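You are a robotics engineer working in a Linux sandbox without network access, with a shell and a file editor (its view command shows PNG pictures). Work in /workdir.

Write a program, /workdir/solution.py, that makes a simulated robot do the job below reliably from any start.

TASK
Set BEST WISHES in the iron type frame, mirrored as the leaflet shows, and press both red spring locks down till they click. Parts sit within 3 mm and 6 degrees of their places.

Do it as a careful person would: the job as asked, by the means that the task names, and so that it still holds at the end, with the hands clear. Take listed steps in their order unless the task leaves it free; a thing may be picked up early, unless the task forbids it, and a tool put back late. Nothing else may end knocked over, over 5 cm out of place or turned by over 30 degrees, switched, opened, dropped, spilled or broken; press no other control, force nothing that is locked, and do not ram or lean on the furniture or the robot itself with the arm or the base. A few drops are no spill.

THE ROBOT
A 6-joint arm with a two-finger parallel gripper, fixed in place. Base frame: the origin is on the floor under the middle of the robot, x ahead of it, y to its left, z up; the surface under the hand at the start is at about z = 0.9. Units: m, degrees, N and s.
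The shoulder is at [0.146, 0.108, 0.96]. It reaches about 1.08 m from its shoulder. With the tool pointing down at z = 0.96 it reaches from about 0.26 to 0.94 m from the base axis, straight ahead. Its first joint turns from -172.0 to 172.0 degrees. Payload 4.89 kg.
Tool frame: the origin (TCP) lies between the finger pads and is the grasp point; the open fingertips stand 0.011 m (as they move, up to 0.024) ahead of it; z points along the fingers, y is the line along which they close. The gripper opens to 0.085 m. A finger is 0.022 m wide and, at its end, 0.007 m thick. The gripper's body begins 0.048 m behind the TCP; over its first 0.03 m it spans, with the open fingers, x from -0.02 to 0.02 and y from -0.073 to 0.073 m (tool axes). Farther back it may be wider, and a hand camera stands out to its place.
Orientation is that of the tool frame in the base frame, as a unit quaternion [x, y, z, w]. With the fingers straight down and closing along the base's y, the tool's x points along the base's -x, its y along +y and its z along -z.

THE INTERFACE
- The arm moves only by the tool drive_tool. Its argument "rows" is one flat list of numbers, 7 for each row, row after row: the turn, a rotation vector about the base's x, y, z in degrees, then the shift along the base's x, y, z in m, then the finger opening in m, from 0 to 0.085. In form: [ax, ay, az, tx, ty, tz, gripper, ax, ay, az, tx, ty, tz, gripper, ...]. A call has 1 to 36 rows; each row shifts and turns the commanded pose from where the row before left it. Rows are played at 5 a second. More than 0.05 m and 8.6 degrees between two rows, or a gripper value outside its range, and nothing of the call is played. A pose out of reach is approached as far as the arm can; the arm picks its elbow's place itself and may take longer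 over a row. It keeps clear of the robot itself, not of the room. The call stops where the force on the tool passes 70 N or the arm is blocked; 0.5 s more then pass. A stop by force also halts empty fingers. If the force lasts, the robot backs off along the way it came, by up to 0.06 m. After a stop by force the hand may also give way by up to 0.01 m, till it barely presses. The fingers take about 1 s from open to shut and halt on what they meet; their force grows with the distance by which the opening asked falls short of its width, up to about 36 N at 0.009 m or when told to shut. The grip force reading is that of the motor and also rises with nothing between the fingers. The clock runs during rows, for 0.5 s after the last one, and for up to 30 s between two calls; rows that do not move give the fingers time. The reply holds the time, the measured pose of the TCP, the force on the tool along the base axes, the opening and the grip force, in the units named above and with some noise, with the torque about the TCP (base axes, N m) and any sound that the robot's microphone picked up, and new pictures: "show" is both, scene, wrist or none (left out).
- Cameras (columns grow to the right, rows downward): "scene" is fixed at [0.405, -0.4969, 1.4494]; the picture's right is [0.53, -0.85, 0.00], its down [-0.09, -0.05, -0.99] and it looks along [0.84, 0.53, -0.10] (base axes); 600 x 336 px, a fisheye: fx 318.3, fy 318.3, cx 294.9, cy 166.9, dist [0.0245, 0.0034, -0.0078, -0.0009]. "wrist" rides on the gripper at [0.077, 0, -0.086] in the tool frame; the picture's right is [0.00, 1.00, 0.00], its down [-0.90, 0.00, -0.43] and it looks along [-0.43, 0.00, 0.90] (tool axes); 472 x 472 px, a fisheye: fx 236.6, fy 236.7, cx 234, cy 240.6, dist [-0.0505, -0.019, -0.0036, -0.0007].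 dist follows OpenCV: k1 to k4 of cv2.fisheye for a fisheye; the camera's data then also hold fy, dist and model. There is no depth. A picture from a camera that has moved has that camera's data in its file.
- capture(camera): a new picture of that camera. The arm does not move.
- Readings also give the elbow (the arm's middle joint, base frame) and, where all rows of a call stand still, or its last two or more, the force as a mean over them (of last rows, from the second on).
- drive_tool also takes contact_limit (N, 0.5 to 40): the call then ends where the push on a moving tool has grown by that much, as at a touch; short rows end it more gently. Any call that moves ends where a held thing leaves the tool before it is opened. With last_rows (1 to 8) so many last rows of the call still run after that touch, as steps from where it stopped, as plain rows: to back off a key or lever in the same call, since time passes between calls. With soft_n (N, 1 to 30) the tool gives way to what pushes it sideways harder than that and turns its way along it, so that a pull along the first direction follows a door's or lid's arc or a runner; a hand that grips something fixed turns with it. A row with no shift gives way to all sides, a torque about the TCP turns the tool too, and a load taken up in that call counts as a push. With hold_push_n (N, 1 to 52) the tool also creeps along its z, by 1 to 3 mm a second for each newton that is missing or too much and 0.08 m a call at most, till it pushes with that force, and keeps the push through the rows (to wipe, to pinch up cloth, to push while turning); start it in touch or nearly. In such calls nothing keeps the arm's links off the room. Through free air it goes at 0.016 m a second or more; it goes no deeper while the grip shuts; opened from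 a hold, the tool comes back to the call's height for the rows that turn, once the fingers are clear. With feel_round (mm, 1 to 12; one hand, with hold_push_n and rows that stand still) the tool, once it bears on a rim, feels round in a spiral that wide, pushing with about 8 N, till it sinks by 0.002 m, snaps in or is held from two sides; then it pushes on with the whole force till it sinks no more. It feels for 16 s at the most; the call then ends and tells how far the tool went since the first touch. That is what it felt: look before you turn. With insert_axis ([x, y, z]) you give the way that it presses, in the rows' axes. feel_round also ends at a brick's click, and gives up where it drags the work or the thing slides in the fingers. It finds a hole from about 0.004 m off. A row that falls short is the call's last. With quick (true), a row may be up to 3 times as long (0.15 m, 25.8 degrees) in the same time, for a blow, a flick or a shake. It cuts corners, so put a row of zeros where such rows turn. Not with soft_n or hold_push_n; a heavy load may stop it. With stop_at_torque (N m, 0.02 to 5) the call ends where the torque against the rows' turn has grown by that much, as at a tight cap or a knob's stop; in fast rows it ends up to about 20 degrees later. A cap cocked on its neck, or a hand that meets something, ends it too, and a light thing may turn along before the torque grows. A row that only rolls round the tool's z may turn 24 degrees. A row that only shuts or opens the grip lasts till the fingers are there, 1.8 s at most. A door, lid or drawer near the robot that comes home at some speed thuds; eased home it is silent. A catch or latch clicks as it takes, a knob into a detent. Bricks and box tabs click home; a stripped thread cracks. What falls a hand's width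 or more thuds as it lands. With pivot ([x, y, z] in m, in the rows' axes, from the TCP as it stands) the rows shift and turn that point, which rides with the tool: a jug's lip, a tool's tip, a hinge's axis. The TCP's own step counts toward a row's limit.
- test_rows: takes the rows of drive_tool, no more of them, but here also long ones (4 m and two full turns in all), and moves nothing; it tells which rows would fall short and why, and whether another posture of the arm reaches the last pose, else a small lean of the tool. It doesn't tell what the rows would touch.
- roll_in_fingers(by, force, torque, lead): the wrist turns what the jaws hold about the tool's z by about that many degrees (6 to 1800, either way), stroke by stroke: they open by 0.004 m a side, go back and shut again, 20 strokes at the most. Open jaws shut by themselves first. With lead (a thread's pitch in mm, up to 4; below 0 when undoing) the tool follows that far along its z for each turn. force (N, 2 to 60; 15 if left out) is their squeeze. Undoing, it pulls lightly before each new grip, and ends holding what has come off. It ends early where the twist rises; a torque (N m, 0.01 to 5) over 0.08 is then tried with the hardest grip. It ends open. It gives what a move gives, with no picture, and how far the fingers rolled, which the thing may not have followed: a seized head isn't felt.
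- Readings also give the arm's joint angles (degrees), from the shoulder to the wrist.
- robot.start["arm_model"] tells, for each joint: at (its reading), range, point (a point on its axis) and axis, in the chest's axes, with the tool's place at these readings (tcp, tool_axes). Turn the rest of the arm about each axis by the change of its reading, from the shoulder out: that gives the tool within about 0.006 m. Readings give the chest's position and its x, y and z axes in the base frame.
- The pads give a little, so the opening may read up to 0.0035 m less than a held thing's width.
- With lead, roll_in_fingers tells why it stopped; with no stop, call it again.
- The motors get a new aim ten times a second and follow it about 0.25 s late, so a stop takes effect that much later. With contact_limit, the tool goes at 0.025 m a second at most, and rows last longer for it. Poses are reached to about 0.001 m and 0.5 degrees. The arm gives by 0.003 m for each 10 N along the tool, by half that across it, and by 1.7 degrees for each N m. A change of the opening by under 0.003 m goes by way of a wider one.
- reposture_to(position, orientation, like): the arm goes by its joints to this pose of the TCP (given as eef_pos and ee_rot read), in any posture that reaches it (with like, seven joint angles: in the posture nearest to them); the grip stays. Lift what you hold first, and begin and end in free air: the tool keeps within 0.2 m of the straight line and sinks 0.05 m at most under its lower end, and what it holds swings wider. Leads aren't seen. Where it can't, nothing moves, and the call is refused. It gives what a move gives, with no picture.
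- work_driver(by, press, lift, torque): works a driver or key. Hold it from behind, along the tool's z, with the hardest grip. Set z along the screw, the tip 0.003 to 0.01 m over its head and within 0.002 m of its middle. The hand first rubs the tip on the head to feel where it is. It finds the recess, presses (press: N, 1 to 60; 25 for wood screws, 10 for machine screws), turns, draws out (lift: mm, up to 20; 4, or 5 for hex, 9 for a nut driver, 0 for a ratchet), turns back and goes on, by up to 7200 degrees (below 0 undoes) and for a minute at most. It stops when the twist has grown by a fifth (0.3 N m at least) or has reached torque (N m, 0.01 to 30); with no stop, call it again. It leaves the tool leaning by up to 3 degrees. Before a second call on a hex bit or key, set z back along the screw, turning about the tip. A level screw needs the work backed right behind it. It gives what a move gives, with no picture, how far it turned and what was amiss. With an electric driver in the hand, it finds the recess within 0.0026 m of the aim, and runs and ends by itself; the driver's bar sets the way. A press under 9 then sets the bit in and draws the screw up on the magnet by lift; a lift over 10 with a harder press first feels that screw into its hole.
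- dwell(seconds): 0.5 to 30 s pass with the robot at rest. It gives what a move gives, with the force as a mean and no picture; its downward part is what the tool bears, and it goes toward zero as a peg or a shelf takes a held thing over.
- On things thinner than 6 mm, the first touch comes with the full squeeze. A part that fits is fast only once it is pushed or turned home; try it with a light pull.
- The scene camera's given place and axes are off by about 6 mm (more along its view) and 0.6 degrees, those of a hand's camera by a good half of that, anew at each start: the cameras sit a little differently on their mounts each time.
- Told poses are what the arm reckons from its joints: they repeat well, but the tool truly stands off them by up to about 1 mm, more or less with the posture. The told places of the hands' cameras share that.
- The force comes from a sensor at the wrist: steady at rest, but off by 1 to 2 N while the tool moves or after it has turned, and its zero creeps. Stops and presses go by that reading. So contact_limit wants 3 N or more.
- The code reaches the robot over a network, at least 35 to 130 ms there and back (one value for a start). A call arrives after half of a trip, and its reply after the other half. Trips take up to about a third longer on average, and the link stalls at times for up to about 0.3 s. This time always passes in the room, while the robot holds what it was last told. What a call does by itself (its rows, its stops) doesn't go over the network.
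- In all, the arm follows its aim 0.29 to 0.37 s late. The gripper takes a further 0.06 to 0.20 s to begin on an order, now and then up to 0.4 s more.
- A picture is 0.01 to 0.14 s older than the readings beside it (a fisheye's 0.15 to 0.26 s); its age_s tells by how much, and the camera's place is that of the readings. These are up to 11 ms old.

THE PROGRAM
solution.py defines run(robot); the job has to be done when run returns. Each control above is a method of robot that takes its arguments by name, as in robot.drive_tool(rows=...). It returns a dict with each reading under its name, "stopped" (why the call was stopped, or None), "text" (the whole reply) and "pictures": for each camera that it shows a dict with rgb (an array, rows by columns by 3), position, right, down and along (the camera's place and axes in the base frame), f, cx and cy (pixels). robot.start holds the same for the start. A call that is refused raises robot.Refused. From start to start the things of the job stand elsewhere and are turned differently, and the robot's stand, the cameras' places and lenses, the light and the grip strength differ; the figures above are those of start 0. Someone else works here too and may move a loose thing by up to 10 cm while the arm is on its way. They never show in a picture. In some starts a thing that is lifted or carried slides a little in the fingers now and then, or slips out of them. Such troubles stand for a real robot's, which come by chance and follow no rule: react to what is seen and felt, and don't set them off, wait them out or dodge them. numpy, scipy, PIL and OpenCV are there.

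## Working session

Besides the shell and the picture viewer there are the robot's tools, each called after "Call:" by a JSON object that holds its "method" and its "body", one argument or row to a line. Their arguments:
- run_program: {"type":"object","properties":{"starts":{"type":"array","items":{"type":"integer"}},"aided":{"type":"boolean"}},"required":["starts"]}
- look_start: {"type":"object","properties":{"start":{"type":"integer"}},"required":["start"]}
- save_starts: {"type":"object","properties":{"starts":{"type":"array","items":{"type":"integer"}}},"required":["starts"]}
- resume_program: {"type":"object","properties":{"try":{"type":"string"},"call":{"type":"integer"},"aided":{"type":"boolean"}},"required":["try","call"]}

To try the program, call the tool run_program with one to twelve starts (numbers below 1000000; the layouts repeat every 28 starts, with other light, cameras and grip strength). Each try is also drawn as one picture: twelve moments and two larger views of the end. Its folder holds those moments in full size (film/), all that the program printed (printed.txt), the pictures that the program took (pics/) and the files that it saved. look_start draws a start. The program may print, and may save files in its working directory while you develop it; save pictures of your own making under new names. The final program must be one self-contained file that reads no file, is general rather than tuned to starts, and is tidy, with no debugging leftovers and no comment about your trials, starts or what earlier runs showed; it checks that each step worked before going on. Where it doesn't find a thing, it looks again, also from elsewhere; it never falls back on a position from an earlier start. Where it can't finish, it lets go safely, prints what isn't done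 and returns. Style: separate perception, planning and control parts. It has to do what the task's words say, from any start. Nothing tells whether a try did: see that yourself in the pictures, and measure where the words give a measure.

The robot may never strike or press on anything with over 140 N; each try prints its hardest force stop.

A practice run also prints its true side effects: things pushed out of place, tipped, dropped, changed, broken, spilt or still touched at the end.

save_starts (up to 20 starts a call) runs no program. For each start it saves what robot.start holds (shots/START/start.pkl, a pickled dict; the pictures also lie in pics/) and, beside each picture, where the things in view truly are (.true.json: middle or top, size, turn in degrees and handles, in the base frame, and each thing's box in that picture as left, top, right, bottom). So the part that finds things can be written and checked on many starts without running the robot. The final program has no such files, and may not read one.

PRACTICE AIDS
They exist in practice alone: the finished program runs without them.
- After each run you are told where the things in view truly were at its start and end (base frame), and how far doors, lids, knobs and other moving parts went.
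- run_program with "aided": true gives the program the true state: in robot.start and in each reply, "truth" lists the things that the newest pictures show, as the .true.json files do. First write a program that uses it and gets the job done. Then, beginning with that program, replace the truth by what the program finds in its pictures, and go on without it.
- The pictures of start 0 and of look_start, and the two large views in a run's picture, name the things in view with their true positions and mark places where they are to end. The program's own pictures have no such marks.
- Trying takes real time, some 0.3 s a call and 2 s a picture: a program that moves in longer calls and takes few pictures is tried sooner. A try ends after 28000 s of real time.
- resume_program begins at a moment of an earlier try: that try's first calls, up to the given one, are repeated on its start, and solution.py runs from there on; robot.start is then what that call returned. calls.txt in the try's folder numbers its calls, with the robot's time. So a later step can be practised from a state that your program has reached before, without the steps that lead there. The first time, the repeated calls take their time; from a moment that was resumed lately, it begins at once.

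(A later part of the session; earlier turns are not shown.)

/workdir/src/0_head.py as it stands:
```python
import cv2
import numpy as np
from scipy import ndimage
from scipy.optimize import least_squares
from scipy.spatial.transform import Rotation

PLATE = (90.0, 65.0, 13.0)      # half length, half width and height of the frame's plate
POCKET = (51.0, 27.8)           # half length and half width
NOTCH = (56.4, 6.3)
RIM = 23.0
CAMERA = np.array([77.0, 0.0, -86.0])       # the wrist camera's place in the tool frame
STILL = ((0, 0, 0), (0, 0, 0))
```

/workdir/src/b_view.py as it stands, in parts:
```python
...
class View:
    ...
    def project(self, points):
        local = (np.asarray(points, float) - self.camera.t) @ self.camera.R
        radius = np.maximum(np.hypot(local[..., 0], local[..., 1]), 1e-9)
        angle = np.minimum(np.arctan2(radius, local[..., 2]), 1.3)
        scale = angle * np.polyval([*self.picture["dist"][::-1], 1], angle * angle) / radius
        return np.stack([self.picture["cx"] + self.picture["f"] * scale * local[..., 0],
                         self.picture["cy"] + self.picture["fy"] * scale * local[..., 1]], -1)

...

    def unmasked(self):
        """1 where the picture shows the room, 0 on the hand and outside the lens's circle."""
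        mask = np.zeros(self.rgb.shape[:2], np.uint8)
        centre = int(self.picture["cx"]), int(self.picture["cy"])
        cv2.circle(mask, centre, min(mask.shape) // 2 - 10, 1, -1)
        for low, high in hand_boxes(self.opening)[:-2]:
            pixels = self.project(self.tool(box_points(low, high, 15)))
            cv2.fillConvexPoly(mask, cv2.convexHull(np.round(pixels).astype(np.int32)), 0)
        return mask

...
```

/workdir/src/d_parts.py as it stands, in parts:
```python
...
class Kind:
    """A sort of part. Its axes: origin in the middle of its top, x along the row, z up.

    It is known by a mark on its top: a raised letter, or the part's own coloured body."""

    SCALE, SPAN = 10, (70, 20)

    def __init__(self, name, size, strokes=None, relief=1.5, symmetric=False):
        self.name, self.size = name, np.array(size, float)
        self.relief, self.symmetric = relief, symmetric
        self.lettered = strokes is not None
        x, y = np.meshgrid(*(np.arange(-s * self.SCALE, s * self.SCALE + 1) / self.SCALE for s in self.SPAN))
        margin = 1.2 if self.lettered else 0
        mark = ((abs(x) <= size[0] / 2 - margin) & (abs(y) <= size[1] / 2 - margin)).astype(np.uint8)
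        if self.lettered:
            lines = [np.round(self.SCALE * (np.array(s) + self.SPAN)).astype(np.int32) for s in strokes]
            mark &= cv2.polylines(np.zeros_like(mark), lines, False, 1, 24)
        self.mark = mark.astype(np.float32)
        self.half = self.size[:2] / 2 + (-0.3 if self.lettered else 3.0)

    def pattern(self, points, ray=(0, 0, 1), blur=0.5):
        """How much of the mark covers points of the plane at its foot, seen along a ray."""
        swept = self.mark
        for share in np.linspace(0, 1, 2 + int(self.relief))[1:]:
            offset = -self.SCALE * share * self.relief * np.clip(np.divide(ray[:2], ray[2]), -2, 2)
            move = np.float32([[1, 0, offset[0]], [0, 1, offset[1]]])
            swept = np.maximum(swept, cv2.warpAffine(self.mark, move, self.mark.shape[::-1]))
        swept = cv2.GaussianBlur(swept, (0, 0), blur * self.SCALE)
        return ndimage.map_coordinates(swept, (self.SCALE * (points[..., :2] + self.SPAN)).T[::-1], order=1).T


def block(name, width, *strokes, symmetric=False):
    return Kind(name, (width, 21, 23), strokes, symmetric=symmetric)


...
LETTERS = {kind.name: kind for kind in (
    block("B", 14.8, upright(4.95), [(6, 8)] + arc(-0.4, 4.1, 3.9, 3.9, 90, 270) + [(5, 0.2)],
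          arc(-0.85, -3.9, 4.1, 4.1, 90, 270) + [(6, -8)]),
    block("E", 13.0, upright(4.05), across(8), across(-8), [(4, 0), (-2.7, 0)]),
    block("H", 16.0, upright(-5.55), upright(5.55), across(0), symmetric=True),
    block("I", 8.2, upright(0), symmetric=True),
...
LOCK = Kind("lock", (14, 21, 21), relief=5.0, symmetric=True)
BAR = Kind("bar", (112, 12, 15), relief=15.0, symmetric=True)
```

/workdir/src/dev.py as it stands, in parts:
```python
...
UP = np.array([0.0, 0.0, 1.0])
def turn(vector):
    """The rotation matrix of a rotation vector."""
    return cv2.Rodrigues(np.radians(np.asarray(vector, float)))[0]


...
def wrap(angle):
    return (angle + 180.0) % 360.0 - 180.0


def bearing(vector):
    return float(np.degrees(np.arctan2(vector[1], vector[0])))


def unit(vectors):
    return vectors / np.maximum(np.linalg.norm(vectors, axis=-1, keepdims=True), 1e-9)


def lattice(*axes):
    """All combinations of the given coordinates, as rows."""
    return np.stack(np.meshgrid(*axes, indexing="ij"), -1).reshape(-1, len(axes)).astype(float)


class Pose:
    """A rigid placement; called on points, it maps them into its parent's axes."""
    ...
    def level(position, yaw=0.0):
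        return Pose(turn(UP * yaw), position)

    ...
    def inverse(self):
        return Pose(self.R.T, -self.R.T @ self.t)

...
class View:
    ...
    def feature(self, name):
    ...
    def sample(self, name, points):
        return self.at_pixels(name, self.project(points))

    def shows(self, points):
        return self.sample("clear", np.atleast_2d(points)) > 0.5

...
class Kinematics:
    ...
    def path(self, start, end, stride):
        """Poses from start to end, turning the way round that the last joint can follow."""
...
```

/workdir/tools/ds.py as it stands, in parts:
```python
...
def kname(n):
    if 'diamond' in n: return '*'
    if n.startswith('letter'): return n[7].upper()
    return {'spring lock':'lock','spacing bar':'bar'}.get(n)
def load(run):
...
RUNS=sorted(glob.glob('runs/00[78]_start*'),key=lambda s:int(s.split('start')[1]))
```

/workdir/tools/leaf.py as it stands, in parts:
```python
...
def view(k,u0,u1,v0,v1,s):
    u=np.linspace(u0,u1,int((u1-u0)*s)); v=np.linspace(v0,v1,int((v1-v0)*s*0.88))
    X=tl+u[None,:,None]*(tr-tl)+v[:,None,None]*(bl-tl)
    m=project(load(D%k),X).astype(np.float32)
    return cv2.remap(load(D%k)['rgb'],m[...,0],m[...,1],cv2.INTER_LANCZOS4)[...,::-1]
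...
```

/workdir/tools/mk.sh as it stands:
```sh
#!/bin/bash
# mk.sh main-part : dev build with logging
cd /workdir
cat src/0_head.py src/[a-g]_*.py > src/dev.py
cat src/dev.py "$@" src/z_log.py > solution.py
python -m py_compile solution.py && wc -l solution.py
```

View /workdir/v/a.png

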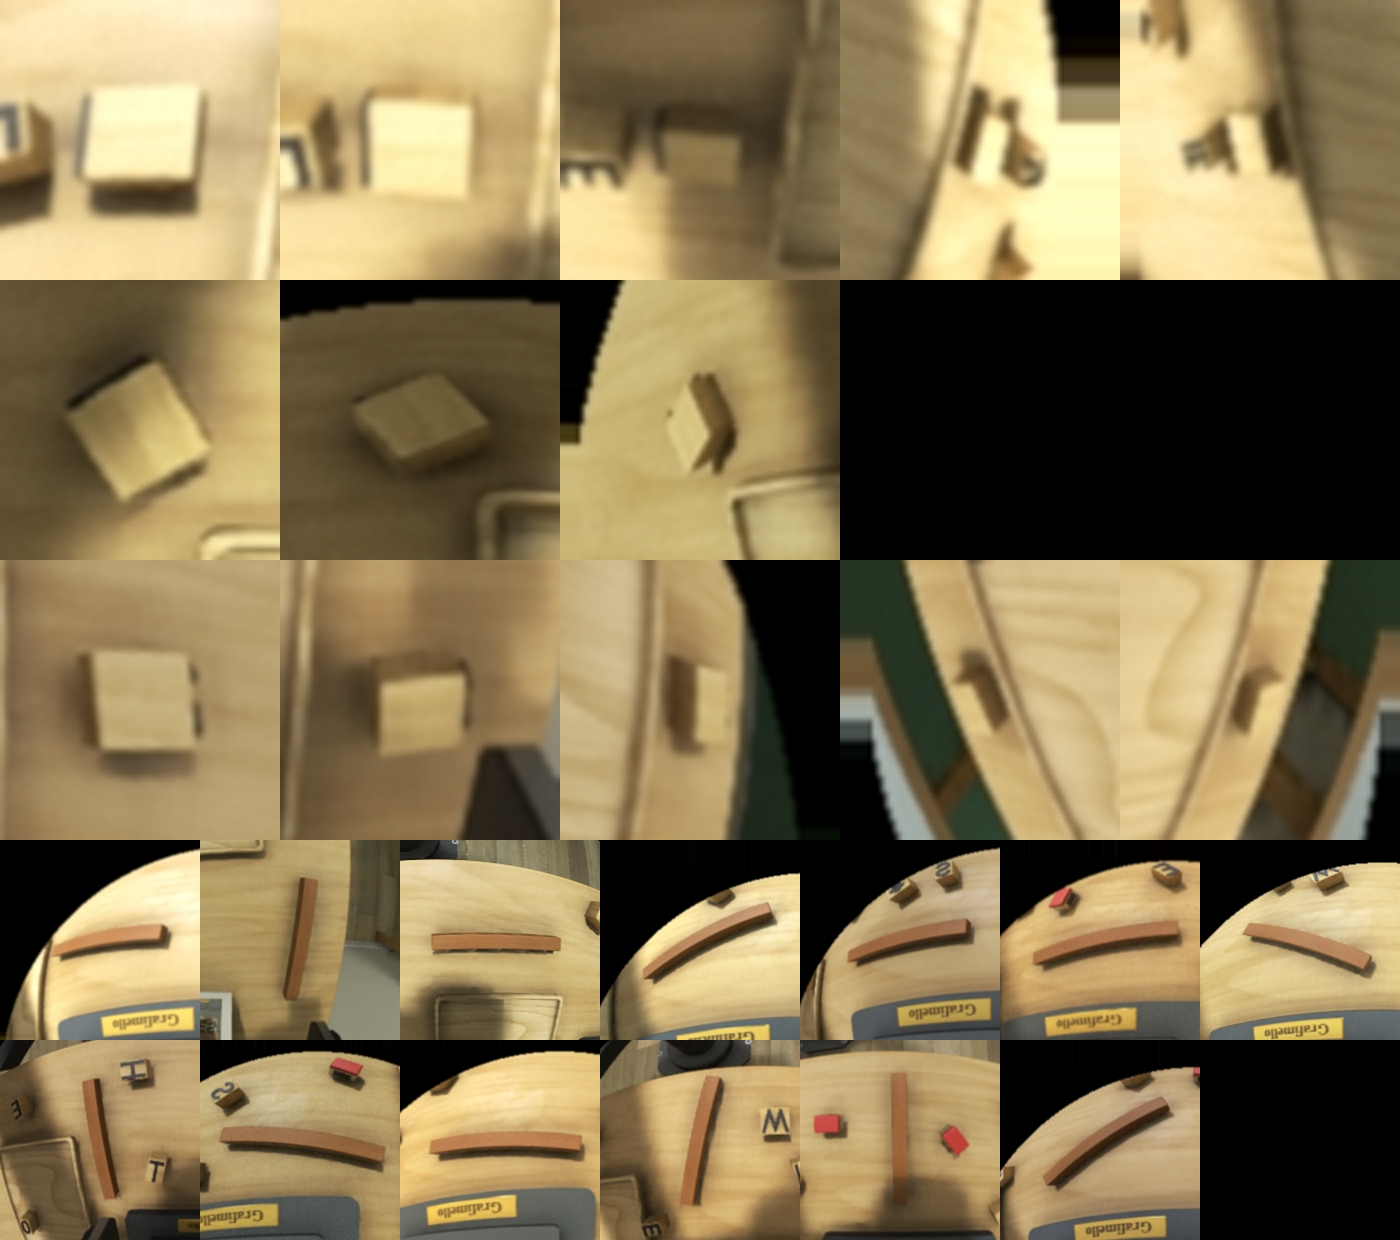

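```bash
cd /workdir; cat >> src/d_parts.py <<'E'


class Part:
    """A part's kind and pose, and how well the pictures agree with that."""

    def __init__(self, kind, pose, score=0.0):
        self.kind, self.pose, self.score = kind, pose, score

    @property
    def centre(self):
        return self.pose((0, 0, -self.kind.size[2] / 2))

    @property
    def box(self):
        width, depth, height = self.kind.size
        return self.pose, (-width / 2, -depth / 2, -height), (width / 2, depth / 2, 0)

    @property
    def evidence(self):
        """The score weighed by the mark's area, so that a whole letter beats one of its strokes."""
        return -np.log(1 - min(self.score, 0.97) ** 2) * np.sqrt(self.kind.half.prod())

    def moved(self, shift, spin=(0, 0, 0)):
        return Part(self.kind, self.pose.moved(shift, spin), self.score)


def standardised(values):
    values = values - values.mean(-1, keepdims=True)
    return values / np.maximum(np.linalg.norm(values, axis=-1, keepdims=True), 1e-6)


class Match:
    """Compares a view with the way that a part's mark should look in it."""

    def __init__(self, view, part, blur=0.0):
        kind = part.kind
        self.view, self.lettered = view, kind.lettered
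        eye = part.pose.inverse()(view.camera.t)
        pixel = np.linalg.norm(eye) / view.picture["f"]
        spacing = max(0.5, pixel)
        points = lattice(*(np.linspace(-h, h, int(2 * h / spacing)) for h in kind.half), [-kind.relief])
        if not kind.lettered:
            points = np.vstack([points, points[::2] - eye * [1, 1, 0] * kind.relief / max(eye[2], 1)])
        clear = view.shows(part.pose(points))
        self.usable = clear.mean() > (0.85 if kind.lettered else 0.5) and unit(eye)[2] > 0.45
        self.points = points[clear]
        if self.usable:
            self.pattern = standardised(kind.pattern(self.points, eye, np.hypot(0.75 * pixel, blur)))

    def errors(self, pose):
        points = pose(self.points)
        seen = -self.view.sample("light", points) if self.lettered else self.view.sample("redness", points)
        return standardised(seen) - self.pattern

    def score(self, pose):
        return float(1 - (self.errors(pose) ** 2).sum() / 2)


def fit_part(views, part, freedoms, blur=0.0):
    """Refine a part's pose. Each freedom is a row of a shift and a turn, as large as is likely."""
    matches = [m for m in (Match(view, part, blur) for view in views) if m.usable]
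    if not matches:
        return Part(part.kind, part.pose)

    def placed(amounts):
        return part.pose.moved(*np.split(amounts @ freedoms, 2))

    def errors(amounts):
        return np.concatenate([m.errors(placed(amounts)) for m in matches] + [0.02 * amounts])

    def slopes(amounts):
        return np.array([errors(amounts + step) - errors(amounts - step)
                         for step in 0.04 * np.eye(len(amounts))]).T / 0.08

    pose = placed(least_squares(errors, np.zeros(len(freedoms)), slopes, xtol=1e-3, ftol=1e-4, max_nfev=15).x)
    return Part(part.kind, pose, float(np.mean([m.score(pose) for m in matches])))


def freedoms(*rows):
    return np.array(rows, float)


SLIDING = freedoms((3, 0, 0, 0, 0, 0), (0, 3, 0, 0, 0, 0), (0, 0, 0, 0, 0, 8))
STANDING = np.vstack([SLIDING, (0, 0, 3, 0, 0, 0)])


def level_grid(centre, z, reach, cell=1.0):
    steps = np.arange(-reach, reach + cell / 2, cell)
    return (lattice(steps, steps, [z]) + [*centre[:2], 0]).reshape(len(steps), len(steps), 3)


def peaks(strength, least, spacing):
    """Row and column of each local maximum over a least strength, the strongest first."""
    found = np.argwhere((strength == ndimage.maximum_filter(strength, spacing)) & (strength > least))
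    return found[np.argsort(-strength[tuple(found.T)])]


@functools.cache
def letter_bank():
    """Each letter at each turn, on a patch of 29 by 29 mm: labels, masks and patterns."""
    patch = level_grid((0, 0), 0, 14).reshape(-1, 3)
    labels, masks, patterns = [], [], []
    for kind in LETTERS.values():
        for yaw in range(0, 180 if kind.symmetric else 360, 10):
            local = patch @ turn(UP * yaw)
            mask = (abs(local[:, :2]) <= kind.half).all(1)
            pattern = np.zeros(len(patch))
            pattern[mask] = standardised(kind.pattern(local[mask], blur=0.8))
            labels.append((kind, yaw))
            masks.append(mask)
            patterns.append(pattern)
    return labels, np.float32(masks).T, np.float32(patterns).T


def find_letters(view, grid):
    """Upright blocks whose tops lie about at the height of a level grid of 1 mm."""
    light = view.sample("light", grid)
    warmth = view.sample("warmth", grid)
    strokes = cv2.morphologyEx(np.log(np.maximum(light, 4)), cv2.MORPH_BLACKHAT, np.ones((6, 6)))
    cold = cv2.morphologyEx(cv2.GaussianBlur(warmth, (0, 0), 1), cv2.MORPH_BLACKHAT, np.ones((13, 13)))
    ink = cv2.GaussianBlur(np.sqrt(strokes * cold) * view.shows(grid), (0, 0), 4)
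    labels, masks, patterns = letter_bank()
    windows = np.lib.stride_tricks.sliding_window_view(np.pad(light - light.mean(), 19, "edge"), (29, 29))
    found = []
    for row, column in peaks(ink, 0.02, 13)[:60]:
        patches = windows[row:row + 11, column:column + 11].reshape(121, -1)
        spread = (patches ** 2) @ masks - (patches @ masks) ** 2 / masks.sum(0)
        scores = -(patches @ patterns) / np.sqrt(np.maximum(spread, 9 * masks.sum(0)))
        guesses = {}
        for index in np.argsort(scores.max(0))[-30:]:
            (kind, yaw), place = labels[index], scores[:, index].argmax()
            position = grid[row, column] + [place // 11 - 5, place % 11 - 5, 0]
            guesses[kind] = Part(kind, Pose.level(position, yaw), scores[place, index])
        guesses = sorted((g for g in guesses.values() if g.score > 0.55), key=lambda g: -g.evidence)
        found += [part for part in (fit_part([view], g, SLIDING) for g in guesses[:2])
                  if part.score > 0.72 and is_inked(view, part)]
    return distinct(found)


def is_inked(view, part):
    """Whether the mark is colder than the warm wood around it, as a shadow would not be."""
    match = Match(view, part)
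    if not match.usable:
        return False
    warmth = view.sample("warmth", part.pose(match.points))
    ink, wood = (warmth[pick].mean() for pick in (match.pattern > 0, match.pattern < 0))
    return wood > 0.15 and ink < wood - 0.04


def distinct(parts, apart=11.0):
    """The best of each cluster of parts found at one place."""
    kept = []
    for part in sorted(parts, key=lambda p: -p.evidence):
        if all(np.linalg.norm((part.centre - other.centre)[:2]) > apart for other in kept):
            kept.append(part)
    return kept
E
sed -i 's/^import cv2/import functools\n\nimport cv2/' src/0_head.py
cat > tools/t2.py <<'E'
import sys; sys.path.insert(0,'tools')
from ds import *
from collections import Counter
C=Counter(); S=[]
for run in RUNS:
    V,F,T=load(run); P=[t for t in T if kname(t['name']) in LETTERS and t['tilt']<5]
    t0=time.time(); hits=Counter(); wrong=[]; false=[]
    for v in V:
        for p in find_letters(v,level_grid(v.camera.t,924.,200)):
            d=[np.linalg.norm((1000*np.array(t['centre'])-p.centre)[:2]) for t in P]; i=int(np.argmin(d)); t=P[i]
            if d[i]<9:
                dy=abs(wrap(p.pose.yaw-t['yaw'])); dy=min(dy,180-dy) if p.kind.symmetric else dy
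                if kname(t['name'])==p.kind.name and dy<10: hits[i]+=1; S.append(p.score)
                else: wrong.append((kname(t['name']),p.kind.name,round(p.score,2)))
            else: false.append((p.kind.name,round(p.score,2),F.inverse()(p.centre)[:2].astype(int).tolist()))
    print(run[9:],'%.0fs'%(time.time()-t0),' '.join(kname(t['name'])+str(hits[i]) for i,t in enumerate(P)),'wrong',wrong,'false',len(false),sorted(false,key=lambda f:-f[1])[:3])
print(np.percentile(S,[1,10,50,90]))
E
tools/mk.sh src/x_collect.py; python tools/t2.py
```

```text
680 solution.py
start0 5s *0 T0 S0 E0 B0 *0 S0 H0 S0 I0 W0 O0 L0 wrong [] false 0 []
start1 1s *0 S0 E0 B0 *0 S0 E0 H0 S0 I0 W0 L0 O0 wrong [] false 0 []
start2 1s *0 T0 S0 E0 B0 *0 S0 E0 H0 S0 I0 W0 O0 L0 wrong [] false 0 []
start3 1s *0 T0 S0 E0 B0 *0 S0 E0 H0 S0 I0 W0 O0 L0 wrong [] false 0 []
start4 1s *0 T0 S0 E0 B0 *0 E0 H0 S0 I0 W0 O0 L0 wrong [] false 0 []
start5 1s T0 S0 E0 B0 *0 S0 E0 H0 S0 I0 W0 *0 L0 O0 wrong [] false 0 []
start7 1s *0 T0 S0 E0 B0 *0 S0 E0 H0 S0 I0 W0 O0 L0 wrong [] false 0 []
start8 1s *0 T0 S0 E0 B0 *0 S0 E0 H0 S0 I0 W0 O0 L0 wrong [] false 0 []
start9 1s *0 T0 S0 E0 B0 *0 S0 E0 H0 S0 I0 W0 O0 L0 wrong [] false 0 []
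start10 0s *0 T0 S0 E0 B0 *0 S0 E0 H0 S0 I0 W0 O0 L0 wrong [] false 0 []
start11 1s *0 T0 S0 E0 B0 *0 S0 E0 H0 S0 I0 W0 O0 L0 wrong [] false 0 []
start13 1s *0 T0 S0 E0 B0 *0 S0 E0 H0 S0 I0 W0 O0 L0 wrong [] false 0 []
start14 1s T0 S0 E0 B0 *0 E0 H0 S0 I0 W0 O0 *0 S0 L0 wrong [] false 0 []/workdir/src/dev.py:466: RuntimeWarning: invalid value encountered in sqrt
  ink = cv2.GaussianBlur(np.sqrt(strokes * cold) * view.shows(grid), (0, 0), 4)
Traceback (most recent call last):
  File "/workdir/tools/t2.py", line 17, in <module>
    print(np.percentile(S,[1,10,50,90]))
          ~~~~~~~~~~~~~^^^^^^^^^^^^^^^^
IndexError: index -1 is out of bounds for axis 0 with size 0
```

```bash
cd /workdir; sed -i 's/np.ones((6, 6))/np.ones((7, 7))/' src/d_parts.py; tools/mk.sh src/x_collect.py; python tools/t2.py 2>&1 | tail -20
```

```text
680 solution.py
Still running in the background as job /tmp/bash_jobs.1000/76c5034b7425 (pid 2212).
```

```bash
cd /workdir; kill -- -$(cat /tmp/bash_jobs.1000/76c5034b7425/pid); python - <<'E'
import re
s=open('src/d_parts.py').read()
a=s.index('    SCALE, SPAN'); b=s.index('def block(')
s=s[:a]+'''    def __init__(self, name, size, strokes=None, relief=1.5, symmetric=False):
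        self.name, self.size = name, np.array(size, float)
        self.relief, self.symmetric = relief, symmetric
        self.lettered = strokes is not None
        self.half = self.size[:2] / 2 + (-0.3 if self.lettered else 3.0)
        self.span = np.ceil(self.half) + 2
        x, y = np.meshgrid(*(np.arange(-s, s + 0.05, 0.1) for s in self.span))
        limit = self.size[:2] / 2 - (1.2 if self.lettered else 0)
        mark = np.clip(0.5 + 10 * np.minimum(limit[0] - abs(x), limit[1] - abs(y)), 0, 1)
        if self.lettered:
            lines = [np.round(10 * (np.array(s) + self.span)).astype(np.int32) for s in strokes]
            mark *= cv2.polylines(np.zeros_like(mark), lines, False, 1, 24)
        self.mark = cv2.pyrDown(np.float32(mark))

    def pattern(self, points, ray=(0, 0, 1), blur=0.5):
        """How much of the mark covers points of the plane at its foot, seen along a ray."""
        slant = np.clip(np.divide(ray[:2], ray[2]), -2, 2) * self.relief
        pad = 5 * np.ceil(abs(slant)).astype(int)
        size = tuple(self.mark.shape[::-1] + 2 * pad)
        swept = functools.reduce(np.maximum, (
            cv2.warpAffine(self.mark, np.c_[np.eye(2), pad - 5 * share * slant], size)
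            for share in np.linspace(0, 1, 2 + int(np.linalg.norm(slant) / 2))))
        cells = 5 * (points[..., :2] + self.span) + pad
        return ndimage.map_coordinates(cv2.GaussianBlur(swept, (0, 0), 5 * blur), cells.T[::-1], order=1).T


'''+s[b:]
open('src/d_parts.py','w').write(s)
E
tools/mk.sh src/x_collect.py; cat > /tmp/p.py <<'E'
import sys; sys.path.insert(0,'tools')
from ds import *
import cProfile,pstats
V,F,T=load(RUNS[0]); letter_bank()
cProfile.run('r=[find_letters(v,level_grid(v.camera.t,924.,200)) for v in V[8:11]]','/tmp/prof')
pstats.Stats('/tmp/prof').sort_stats('tottime').print_stats(8)
print([[(p.kind.name,round(p.score,2)) for p in x] for x in r])
E
timeout 200 python /tmp/p.py | tail -20; env | grep -i thread
```

```text
680 solution.py
Wed Dec 23 06:53:09 2026    /tmp/prof

         1511569 function calls (1511521 primitive calls) in 2.502 seconds

   Ordered by: internal time
   List reduced from 323 to 8 due to restriction <8>

   ncalls  tottime  percall  cumtime  percall filename:lineno(function)
    11711    0.311    0.000    0.579    0.000 /workdir/src/dev.py:101(project)
        3    0.157    0.052    2.491    0.830 /workdir/src/dev.py:460(find_letters)
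    14565    0.103    0.000    0.103    0.000 {Rodrigues}
    12051    0.075    0.000    0.078    0.000 /workdir/src/dev.py:62(__call__)
    38258    0.074    0.000    0.074    0.000 {method 'reduce' of 'numpy.ufunc' objects}


[[('*', 0.86), ('*', 0.8), ('L', 0.77), ('L', 0.77)], [('S', 0.94), ('L', 0.79)], [('*', 0.98), ('O', 0.96), ('I', 0.86)]]bash: kill: (-2212) - No such process
```

```bash
cat /tmp/bash_jobs.1000/76c5034b7425/stdout | cut -c1-330
```

```text
680 solution.py
start0 45s *2 T4 S2 E1 B5 *1 S1 H1 S1 I0 W1 O1 L2 wrong [('T', 'L', 0.85), ('T', 'L', 0.86), ('S', '*', 0.73), ('W', '*', 0.85), ('S', '*', 0.8), ('S', '*', 0.73)] false 36 [('I', 0.91, [7, -59]), ('I', 0.9, [-17, -59]), ('I', 0.9, [-14, -55])]
start1 51s *6 S2 E1 B5 *4 S1 E2 H5 S1 I0 W5 L1 O2 wrong [('H', 'I', 0.78), ('H', 'L', 0.78), ('S', '*', 0.74), ('H', 'I', 0.8), ('E', 'I', 0.79), ('S', '*', 0.78)] false 48 [('I', 0.91, [-17, -54]), ('I', 0.9, [18, -58]), ('I', 0.89, [15, -55])]
start2 48s *1 T6 S3 E1 B2 *5 S1 E4 H2 S2 I4 W1 O2 L2 wrong [] false 30 [('I', 0.9, [-14, -58]), ('L', 0.9, [-477, 89]), ('I', 0.89, [-32, -63])]
start3 45s *7 T0 S5 E1 B0 *6 S1 E4 H2 S2 I1 W5 O2 L2 wrong [('S', '*', 0.75), ('S', '*', 0.78)] false 38 [('I', 0.89, [23, -58]), ('I', 0.89, [24, -55]), ('I', 0.88, [18, -56])]
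start4 39s *3 T1 S0 E1 B1 *6 E1 H0 S4 I1 W0 O2 L2 wrong [('S', '*', 0.73), ('S', '*', 0.78), ('E', 'L', 0.84), ('E', '*', 0.77)] false 41 [('I', 0.89, [-14, -58]), ('I', 0.89, [16, -58]), ('I', 0.89, [27, -58])]
start5 51s T1 S1 E2 B0 *2 S0 E1 H1 S1 I1 W5 *1 L1 O1 wrong [('E', 'I', 0.75)] false 60 [('I', 0.89, [-13, -55]), ('L', 0.89, [-483, -177]), ('I', 0.88, [-12, -56])]
start7 51s *3 T2 S1 E1 B3 *6 S2 E1 H2 S1 I1 W3 O2 L2 wrong [('E', 'L', 0.76)] false 39 [('I', 0.91, [-10, -55]), ('I', 0.9, [21, -60]), ('I', 0.9, [23, -58])]
start8 48s *1 T7 S2 E1 B2 *2 S1 E1 H1 S2 I0 W2 O2 L2 wrong [('I', 'L', 0.76)] false 40 [('I', 0.9, [16, -58]), ('I', 0.9, [-7, -55]), ('I', 0.89, [14, -55])]
start9 43s *1 T1 S1 E1 B8 *2 S5 E1 H1 S0 I1 W2 O2 L1 wrong [('B', 'B', 0.86), ('S', '*', 0.78)] false 43 [('I', 0.88, [-15, -55]), ('I', 0.88, [7, -58]), ('I', 0.87, [-31, -62])]
start10 40s *2 T0 S2 E1 B2 *8 S0 E1 H1 S0 I0 W3 O1 L1 wrong [] false 49 [('I', 0.89, [14, -56]), ('I', 0.89, [25, -58]), ('I', 0.88, [-5, -55])]
start11 45s *1 T2 S0 E1 B0 *2 S3 E2 H6 S1 I1 W4 O1 L2 wrong [('S', '*', 0.76), ('E', 'I', 0.77)] false 40 [('I', 0.91, [-19, -58]), ('I', 0.9, [22, -56]), ('I', 0.89, [21, -60])]
start13 43s *9 T1 S1 E1 B1 *2 S1 E3 H1 S0 I0 W4 O2 L2 wrong [('W', 'E', 0.81), ('E', 'L', 0.72), ('T', 'L', 0.88), ('H', 'I', 0.76)] false 52 [('I', 0.9, [13, -60]), ('I', 0.9, [-23, -55]), ('I', 0.9, [-1, -58])]
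start14 41s T3 S2 E2 B2 *6 E2 H1 S1 I1 W2 O2 *9 S0 L2 wrong [('T', 'L', 0.84)] false 49 [('I', 0.9, [-5, -58]), ('I', 0.9, [-12, -55]), ('I', 0.9, [-390, 15])]
[0.78 0.88 0.94 0.97]
```

```bash
cd /workdir; cat > tools/t3.py <<'E'
import sys; sys.path.insert(0,'tools')
from ds import *
ims=[]
for run in [RUNS[i] for i in (3,4,9)]:
    V,F,T=load(run); P=[t for t in T if kname(t['name']) in LETTERS and t['tilt']<5]
    for t in P:
        c=1000*np.array(t['centre']); c[2]=1000*t['foot_top_z'][1]
        p=Part(LETTERS[kname(t['name'])],Pose.level(c,t['yaw']))
        o=[]
        for v in V:
            if Match(v,p).usable:
                g=level_grid(v.camera.t,924.,200)
                light = v.sample("light", g);warmth = v.sample("warmth", g)
                strokes = cv2.morphologyEx(np.log(np.maximum(light, 4)), cv2.MORPH_BLACKHAT, np.ones((7, 7)))
                cold = cv2.morphologyEx(cv2.GaussianBlur(warmth, (0, 0), 1), cv2.MORPH_BLACKHAT, np.ones((13, 13)))
                ink = cv2.GaussianBlur(np.sqrt(strokes * cold) * v.shows(g), (0, 0), 4)
                ij=np.round(c[:2]-g[0,0,:2]).astype(int)
                if ij.min()<0 or ij.max()>400: continue
                pk=peaks(ink,.02,13); d=np.abs(pk-ij).max(1); k=d.argmin()
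                q=fit_part([v],p,SLIDING); a=np.degrees(np.arccos(unit(v.camera.t-c)[2]))
                o.append((a,'%2.0f:%.2f%s r%d d%d i%.2f'%(a,q.score,'' if is_inked(v,q) else '!',k,d[k],ink[tuple(pk[k])])))
        print(p.kind.name,F.inverse()(c)[:2].astype(int),' | '.join(x for a,x in sorted(o)[:3]))
    ims.append(np.hstack([v.rgb*(.6+.4*v.feature('clear')[...,None]) for v in V[-4:]]))
cv2.imwrite('v/a.png',np.clip(np.vstack(ims[:2]),0,255).astype(np.uint8)[...,::-1])
E
python tools/t3.py
```

```text
* [ 19 117] 18:0.95 r1 d1 i0.27 | 18:0.93 r4 d1 i0.19 | 23:0.96 r1 d1 i0.27
T [182 139] 32:0.96! r3 d5 i0.19 | 46:0.88! r5 d7 i0.18
S [-26 102] 12:0.75 r2 d3 i0.20 | 18:0.89 r3 d3 i0.21 | 19:0.95 r2 d3 i0.22
E [-140 -192] 25:0.95 r0 d2 i0.22 | 42:0.97! r5 d5 i0.14
B [-206  219] 45:0.96! r0 d1 i0.23
* [188   8] 27:0.97 r0 d1 i0.28 | 30:0.99 r0 d1 i0.30 | 47:0.95 r7 d4 i0.17
S [-185 -193] 12:0.94 r2 d3 i0.20 | 50:0.97! r3 d2 i0.17
E [ 63 122] 24:0.96 r3 d4 i0.21 | 27:0.92 r1 d3 i0.22 | 34:0.98 r3 d5 i0.18
H [  13 -189]  2:0.93 r2 d3 i0.18 | 46:0.95 r2 d1 i0.19 | 49:0.93! r7 d2 i0.15
S [232  -6] 19:0.96 r1 d1 i0.21 | 24:0.89 r2 d3 i0.20 | 52:0.92! r6 d5 i0.14
I [349 -62] 28:0.96 r5 d1 i0.17
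W [-96  97] 24:0.97 r0 d1 i0.31 | 28:0.97 r0 d2 i0.29 | 35:0.98 r0 d2 i0.33
O [222 -70] 13:0.96 r3 d4 i0.17 | 36:0.97 r4 d4 i0.14 | 50:0.89! r7 d2 i0.13
L [-220    8] 14:0.91 r2 d5 i0.16 | 21:0.96 r0 d5 i0.17 | 52:0.97! r6 d2 i0.08
* [-170   84] 20:0.95 r1 d1 i0.27 | 35:0.97 r0 d2 i0.20 | 41:0.98 r0 d4 i0.22
T [  92 -221] 24:0.97 r5 d5 i0.16 | 44:0.97! r7 d4 i0.11
S [-81 124] 24:0.96! r1 d4 i0.16 | 33:0.85! r7 d3 i0.13 | 34:0.90! r0 d1 i0.17
E [ 166 -117] 32:0.93 r0 d3 i0.20 | 34:0.98! r1 d4 i0.18 | 40:0.94! r3 d8 i0.15
B [-281 -197] 19:0.94 r0 d0 i0.21
* [  40 -169]  9:0.95 r1 d0 i0.22 | 31:0.93 r2 d1 i0.16 | 32:0.94 r2 d1 i0.17
E [211  58] 16:0.95 r0 d2 i0.18 | 36:0.80! r3 d1 i0.14 | 48:0.98! r6 d2 i0.15
H [-235  163] 40:0.96! r2 d4 i0.18
S [   0 -174]  8:0.95 r2 d3 i0.19 | 33:0.91 r0 d3 i0.21 | 33:0.91 r0 d4 i0.20
I [ 223 -187] 12:0.92 r5 d2 i0.13 | 49:0.86! r11 d2 i0.07
W [-288  146] 42:0.94! r0 d2 i0.34
O [248 -52]  5:0.97 r4 d4 i0.13 | 33:0.88 r4 d4 i0.10 | 39:0.96! r6 d3 i0.11
L [-221    8] 13:0.93 r4 d5 i0.14 | 22:0.96 r2 d6 i0.14 | 52:0.96! r5 d7 i0.09
* [-218 -120] 20:0.93 r7 d1 i0.10 | 21:0.97 r0 d1 i0.22
T [ 133 -193] 32:0.97! r5 d5 i0.12 | 35:0.99! r3 d4 i0.14
S [-85  90] 18:0.95 r1 d2 i0.19 | 29:0.97! r6 d2 i0.14 | 29:0.89 r2 d4 i0.17
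E [258 100] 12:0.93 r0 d4 i0.14 | 42:0.97! r3 d5 i0.14 | 54:0.91! r6 d5 i0.14
B [-109 -126] 26:0.92 r0 d0 i0.23 | 29:0.91 r1 d0 i0.22 | 34:0.93! r2 d0 i0.17
* [ -5 101] 11:0.93 r1 d0 i0.18 | 14:0.84 r0 d1 i0.29 | 14:0.97 r0 d1 i0.28
S [-298   -2] 28:0.95! r1 d4 i0.16
E [192 -88] 23:0.95 r0 d5 i0.25 | 34:0.98! r0 d2 i0.27 | 44:0.96! r0 d4 i0.21
H [-186   58] 10:0.93 r1 d3 i0.20 | 34:0.92! r6 d3 i0.12 | 49:0.97! r1 d1 i0.18
S [-64 130] 22:0.95! r2 d1 i0.18 | 29:0.95! r3 d1 i0.15 | 31:0.97! r3 d3 i0.16
I [ 361 -122] 33:0.97! r9 d3 i0.07 | 34:0.97! r4 d1 i0.09
W [  38 -190]  6:0.93 r2 d1 i0.23 | 47:0.95! r1 d2 i0.20 | 47:0.96 r0 d2 i0.23
O [253 -13] 14:0.97! r4 d5 i0.12 | 23:0.85 r2 d6 i0.12 | 53:0.91! r3 d8 i0.17
L [-229   -5] 17:0.96 r5 d5 i0.14 | 50:0.97! r8 d1 i0.07
```

View /workdir/v/a.png

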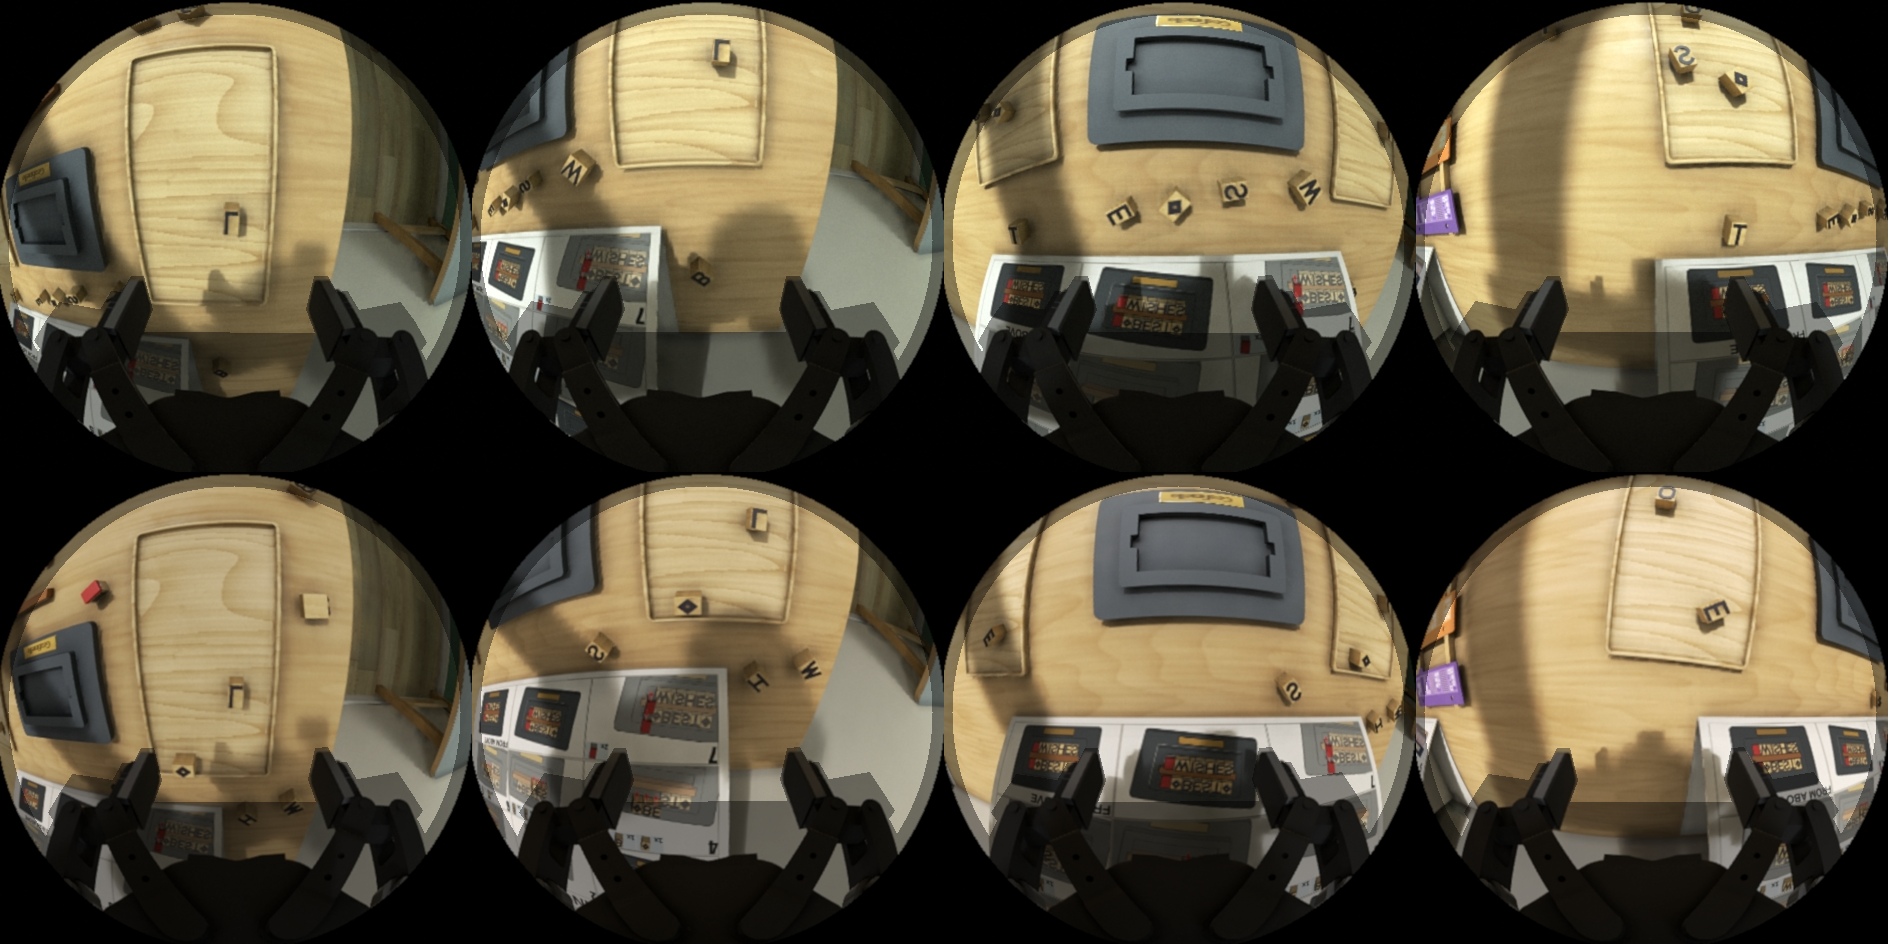

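```bash
cd /workdir; python - <<'E'
s=open('src/d_parts.py').read()
a=s.index('        guesses = sorted((g for g in guesses.values()'); b=s.index('def distinct(')
s=s[:a]+'''        guesses = sorted((g for g in guesses.values() if g.score > 0.55), key=lambda g: -g.evidence)
        found += [fit_part([view], guess, SLIDING) for guess in guesses[:2] if has_colours(view, guess)]
    return distinct(part for part in found if part.score > 0.75)


def find_red_parts(view, grid):
    """Locks and bars whose tops lie about at the height of a level grid of 1 mm."""
    redness = cv2.GaussianBlur(view.sample("redness", grid), (0, 0), 1.5)
    clear = view.shows(grid)
    count, blobs = cv2.connectedComponents(np.uint8(clear & (redness > view.wood_redness + 0.16)))
    found = []
    for cells in (np.argwhere(blobs == k) for k in range(1, count)):
        if not 120 < len(cells) < 4000:
            continue
        spreads, axes = np.linalg.eigh(np.cov(cells.T))
        position, yaw = grid[0, 0] + [*cells.mean(0), 0], bearing(axes[:, 1])
        if spreads[1] > 20 ** 2:
            guesses = [Part(BAR, Pose.level(position, yaw))]
        else:
            guesses = [Part(LOCK, Pose.level(position, yaw + k)) for k in (0, 45, 90, 135)]
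        found += [fit_part([view], fit_part([view], g, SLIDING, blur=2), SLIDING) for g in guesses]
    return distinct(part for part in found if part.score > 0.75 and has_colours(view, part))


def has_colours(view, part):
    """Whether a mark is dark on warm wood if it is a letter, and as red as it should be if not."""
    match = Match(view, part)
    if not match.usable:
        return False
    points = part.pose(match.points)
    mark, ground = points[match.pattern > 0], points[match.pattern < 0]
    if part.kind.lettered:
        return (view.sample("warmth", ground).mean() > 0.15
                and view.sample("light", mark).mean() < 0.85 * view.sample("light", ground).mean())
    excess = np.median(view.sample("redness", mark)) - view.wood_redness
    return excess > 0.45 if part.kind is LOCK else 0.12 < excess < 0.6


def triangulate(first, views, part, heights):
    """Slide a part along its ray in the first view till all views agree, and refine it there."""
    ray = part.pose.t - first.camera.t
    tries = [part.moved(ray * (z - part.pose.t[2]) / ray[2]) for z in heights]
    matches = [m for m in (Match(view, part, blur=0.7) for view in views) if m.usable]
    if not matches:
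        return Part(part.kind, part.pose)
    scores = np.array([[m.score(t.pose) for m in matches] for t in tries])
    best = (np.maximum(scores, 0.4) ** 2).sum(1).argmax()
    agreeing = [m.view for m, score in zip(matches, scores[best]) if score > 0.55]
    if len(agreeing) < 2:
        return Part(part.kind, part.pose, part.score * (0.9 if len(matches) == 1 else 0.7))
    part = fit_part(agreeing, tries[best], STANDING)
    part.score *= 0.7 + 0.3 * len(agreeing) / len(matches)
    return part


def find_parts(views, table, centre=None, reach=190):
    """The upright parts that the views show, under each camera or round a given centre."""
    found = []
    for view in views:
        grid = level_grid(view.camera.t if centre is None else centre, table + 23, reach)
        for part in find_letters(view, grid) + find_red_parts(view, grid):
            if not any(p.kind is part.kind and p.score > 0.85 and np.linalg.norm(p.centre - part.centre) < 6
                       for p in found):
                heights = table + part.kind.size[2] + np.arange(-3, 28, 1.0)
                found.append(triangulate(view, views, part, heights))
    return distinct(p for p in found if p.score > 0.74 and p.pose.t[2] > table + p.kind.size[2] - 2.5)


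def find_leaflet(views, frame):
    """The pose of the middle of the leaflet's lower edge, where warm wood gives way to paper."""
    best = (-np.inf, None)
    for yaw in range(-6, 7, 2):
        pose = frame * Pose.level((0, 0, 0), yaw)
        xs, ys = np.arange(-360, 361, 4), np.arange(90, 280, 2)
        points = pose(lattice(xs, ys, [0])).reshape(len(xs), len(ys), 3)
        weights = [view.shows(points) * unit(view.camera.t - points)[..., 2] ** 6 for view in views]
        warmth = (sum(w * np.clip(v.sample("warmth", points), 0.1, 0.3) for v, w in zip(views, weights))
                  / (sum(weights) + 1e-6))
        drop = ndimage.uniform_filter1d(warmth[:, :-2] - warmth[:, 2:], int(LEAFLET[0] / 4), axis=0)
        i, j = np.unravel_index(drop.argmax(), drop.shape)
        if drop[i, j] > best[0]:
            best = (drop[i, j], Pose(pose.R, points[i, j + 1]))
    return best[1]


'''+s[b:]
open('src/d_parts.py','w').write(s)
s=open('src/b_view.py').read()
s=s.replace('''    def unmasked(self):''','''    @functools.cached_property
    def wood_redness(self):
        wood = (self.feature("warmth") > 0.25) & (self.feature("clear") > 0.5)
        return float(np.median(self.feature("redness")[wood])) if wood.any() else 0.15

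    def unmasked(self):''')
s=s.replace('''        scale = angle * np.polyval([*self.picture["dist"][::-1], 1], angle * angle) / radius
''','''        (k1, k2, k3, k4), square = self.picture["dist"], angle * angle
        scale = angle * (1 + square * (k1 + square * (k2 + square * (k3 + square * k4)))) / radius
''')
open('src/b_view.py','w').write(s)
open('src/0_head.py','a').write('LEAFLET = (420.0, 310.0, 30.0)  # width, length up its slope, and how far it leans back\n')
E
cat > tools/t2.py <<'E'
import sys; sys.path.insert(0,'tools')
from ds import *
S=[];E=[]
for run in RUNS[int(sys.argv[1])::2]:
    V,F,T=load(run); P=[t for t in T if kname(t['name']) and t['tilt']<5]
    t0=time.time(); hit=set(); wrong=[]; false=[]
    for p in find_parts(V,900.):
        q=F.inverse()(p.centre)
        d=[np.linalg.norm((1000*np.array(t['centre'])-p.centre)[:2]) for t in P]; i=int(np.argmin(d)); t=P[i]
        if d[i]<9:
            dy=abs(wrap(p.pose.yaw-t['yaw'])); dy=min(dy,180-dy) if p.kind.symmetric else dy
            if kname(t['name'])==p.kind.name and dy<10: hit.add(i); S.append(p.score); E.append([*(p.centre-1000*np.array(t['centre'])),dy])
            else: wrong.append((kname(t['name']),p.kind.name,round(p.score,2)))
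        elif -340<q[0]<400 and -260<q[1]<270: false.append((p.kind.name,round(p.score,2),(q+[0,0,p.kind.size[2]/2]).astype(int).tolist()))
    lf=[t for t in T if 'leaflet' in t['name']][0]; L=find_leaflet(V,F)
    print(run[9:],'%.0fs'%(time.time()-t0),'miss',[kname(t['name']) for i,t in enumerate(P) if i not in hit],'wrong',wrong,'false',len(false),sorted(false,key=lambda f:-f[1])[:3],'leaf',L.inverse()(1000*np.array(lf['centre']))[:2].round(),round(L.yaw-lf['yaw']),flush=True)
print(np.percentile(S,[0,3,10,50,90]),np.std(E,0),np.abs(E).max(0))
E
tools/mk.sh src/x_collect.py; export OMP_NUM_THREADS=1 OPENBLAS_NUM_THREADS=1; (timeout 500 python tools/t2.py 0 >/tmp/o0 2>&1 & timeout 500 python tools/t2.py 1 > /tmp/o1 2>&1; wait); cat /tmp/o0 /tmp/o1 | cut -c1-250
```

```text
756 solution.py
start0 28s miss [] wrong [] false 3 [('I', 0.79, [-167, -129, 35]), ('I', 0.79, [-197, -134, 22]), ('I', 0.76, [-247, -39, 47])] leaf [-0.00 93.00] 0
start2 20s miss [] wrong [] false 6 [('I', 0.84, [181, 245, 23]), ('I', 0.79, [187, 122, 25]), ('L', 0.77, [-243, 83, 50])] leaf [-1.00 92.00] 0
start4 20s miss [] wrong [] false 5 [('I', 0.79, [-161, -129, 34]), ('L', 0.77, [-291, -68, 21]), ('I', 0.77, [-249, -29, 30])] leaf [ 1.00 94.00] 0
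start7 23s miss [] wrong [] false 2 [('I', 0.78, [-219, -143, 20]), ('I', 0.77, [-168, -129, 36])] leaf [-0.00 93.00] 0
start9 29s miss [] wrong [] false 8 [('I', 0.8, [175, -129, 35]), ('L', 0.77, [5, 174, 23]), ('L', 0.77, [-236, -196, 23])] leaf [-11.00  93.00] 1
start11 21s miss [] wrong [] false 8 [('I', 0.79, [-215, 103, 21]), ('I', 0.79, [-162, -128, 35]), ('I', 0.79, [-196, -128, 35])] leaf [-34.00  92.00] -1
start14 22s miss ['S'] wrong [] false 3 [('I', 0.77, [231, 100, 52]), ('I', 0.76, [181, 170, 21]), ('I', 0.74, [-174, -134, 23])] leaf [72.00 95.00] -1
[0.78 0.81 0.84 0.90 0.95] [0.43 0.52 0.53 0.57] [1.51 1.46 1.81 5.01]
start1 27s miss [] wrong [] false 4 [('I', 0.82, [-262, 128, 41]), ('I', 0.8, [175, 95, 51]), ('L', 0.77, [137, 168, 21])] leaf [274.00 -12.00] -3
start3 23s miss ['B'] wrong [] false 7 [('I', 0.8, [-173, -133, 22]), ('I', 0.78, [-246, -44, 48]), ('I', 0.78, [-146, 101, 33])] leaf [13.00 94.00] -1
start5 23s miss ['*'] wrong [] false 6 [('I', 0.8, [-220, -142, 21]), ('I', 0.78, [162, -106, 34]), ('L', 0.77, [-44, 171, 24])] leaf [-3.00 93.00] 0
start8 25s miss [] wrong [] false 5 [('L', 0.79, [-241, 93, 52]), ('I', 0.77, [136, 166, 20]), ('L', 0.76, [-31, 170, 24])] leaf [ 0.00 93.00] 0
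start10 25s miss [] wrong [] false 5 [('L', 0.79, [-94, 171, 26]), ('L', 0.77, [-81, 170, 25]), ('I', 0.77, [-161, 88, 41])] leaf [-422.00  -13.00] -3
start13 23s miss [] wrong [] false 10 [('L', 0.79, [-86, 168, 24]), ('L', 0.79, [-102, 167, 26]), ('I', 0.79, [-249, -98, 27])] leaf [31.00 94.00] -1
[0.79 0.83 0.86 0.91 0.95] [0.49 0.40 0.61 0.70] [1.75 1.01 2.50 3.73]
```

```bash
cd /workdir; python - <<'E'
s=open('src/d_parts.py').read()
a=s.index('def find_leaflet('); b=s.index('def distinct(')
s=s[:a]+'''def find_leaflet(views, frame):
    """The pose of the middle of the leaflet's lower edge, where warm wood gives way to paper."""
    best = (-np.inf, None)
    xs, ys = np.arange(-360, 361, 4), np.arange(60, 280, 2)
    for yaw in range(-6, 7, 2):
        pose = frame * Pose.level((0, 0, 0), yaw)
        points = pose(lattice(xs, ys, [0])).reshape(len(xs), len(ys), 3)
        total, weight = 0, 1e-3
        for view in views:
            warmth = np.clip(view.sample("warmth", points), 0.1, 0.35)
            trust = view.shows(points) * unit(view.camera.t - points)[..., 2] ** 4
            trust = np.minimum(trust[:, :-4], trust[:, 4:])
            total, weight = total + trust * (warmth[:, :-4] - warmth[:, 4:]), weight + trust
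        drop = ndimage.uniform_filter1d(total / weight, int(LEAFLET[0] / 4), axis=0, mode="constant")
        drop = ndimage.gaussian_filter1d(drop, 1, axis=1)
        i, j = np.unravel_index(drop.argmax(), drop.shape)
        if drop[i, j] > best[0]:
            best = (drop[i, j], Pose(pose.R, points[i, j + 2]))
    return best[1]


'''+s[b:]
s=s.replace('''    return distinct(part for part in found if part.score > 0.75)

''','''    return distinct(part for part in found if part.score > 0.75 and has_ends(view, part))


def has_ends(view, part):
    """Whether a letter's strokes stop where they should, as the line of an edge would not."""
    match = Match(view, part)
    slid = [match.score(part.pose.moved(part.pose.R[:, 1] * way)) for way in (-9, 9)] if match.usable else [1]
    return max(slid) < part.score - 0.12

''')
open('src/d_parts.py','w').write(s)
E
tools/mk.sh src/x_collect.py; export OMP_NUM_THREADS=1 OPENBLAS_NUM_THREADS=1; (timeout 500 python tools/t2.py 0 >/tmp/o0 2>&1 & timeout 500 python tools/t2.py 1 > /tmp/o1 2>&1; wait); cat /tmp/o0 /tmp/o1 | cut -c1-250
```

```text
767 solution.py
start0 21s miss [] wrong [] false 0 [] leaf [-0.00 93.00] 0
start2 17s miss [] wrong [] false 1 [('L', 0.77, [-243, 83, 50])] leaf [-1.00 94.00] 0
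start4 19s miss [] wrong [] false 1 [('L', 0.77, [-291, -68, 21])] leaf [ 1.00 94.00] 0
start7 21s miss [] wrong [] false 0 [] leaf [-0.00 93.00] 0
start9 24s miss [] wrong [] false 4 [('L', 0.77, [5, 174, 23]), ('L', 0.77, [-236, -196, 23]), ('L', 0.76, [22, 175, 20])] leaf [ 1.00 93.00] 1
start11 19s miss [] wrong [] false 2 [('L', 0.76, [150, 167, 25]), ('L', 0.75, [-25, 177, 25])] leaf [ 2.00 94.00] -1
start14 20s miss ['S'] wrong [] false 0 [] leaf [ 4.00 95.00] -1
[0.78 0.81 0.84 0.90 0.95] [0.43 0.52 0.53 0.57] [1.51 1.46 1.81 5.01]
start1 18s miss [] wrong [] false 2 [('L', 0.82, [-203, -203, 23]), ('L', 0.77, [137, 168, 21])] leaf [ 4.00 91.00] 1
start3 18s miss ['B'] wrong [] false 1 [('L', 0.77, [188, 181, 22])] leaf [-3.00 94.00] -1
start5 20s miss ['*'] wrong [] false 0 [] leaf [ 1.00 93.00] 0
start8 19s miss [] wrong [] false 1 [('L', 0.76, [164, -144, 39])] leaf [ 0.00 93.00] 0
start10 22s miss [] wrong [] false 0 [] leaf [ 3.00 93.00] -1
start13 19s miss [] wrong [] false 3 [('L', 0.79, [-86, 168, 24]), ('L', 0.76, [88, 180, 22]), ('L', 0.76, [-76, 174, 25])] leaf [ 3.00 94.00] -1
[0.79 0.83 0.86 0.91 0.95] [0.49 0.40 0.61 0.70] [1.75 1.01 2.50 3.73]
```

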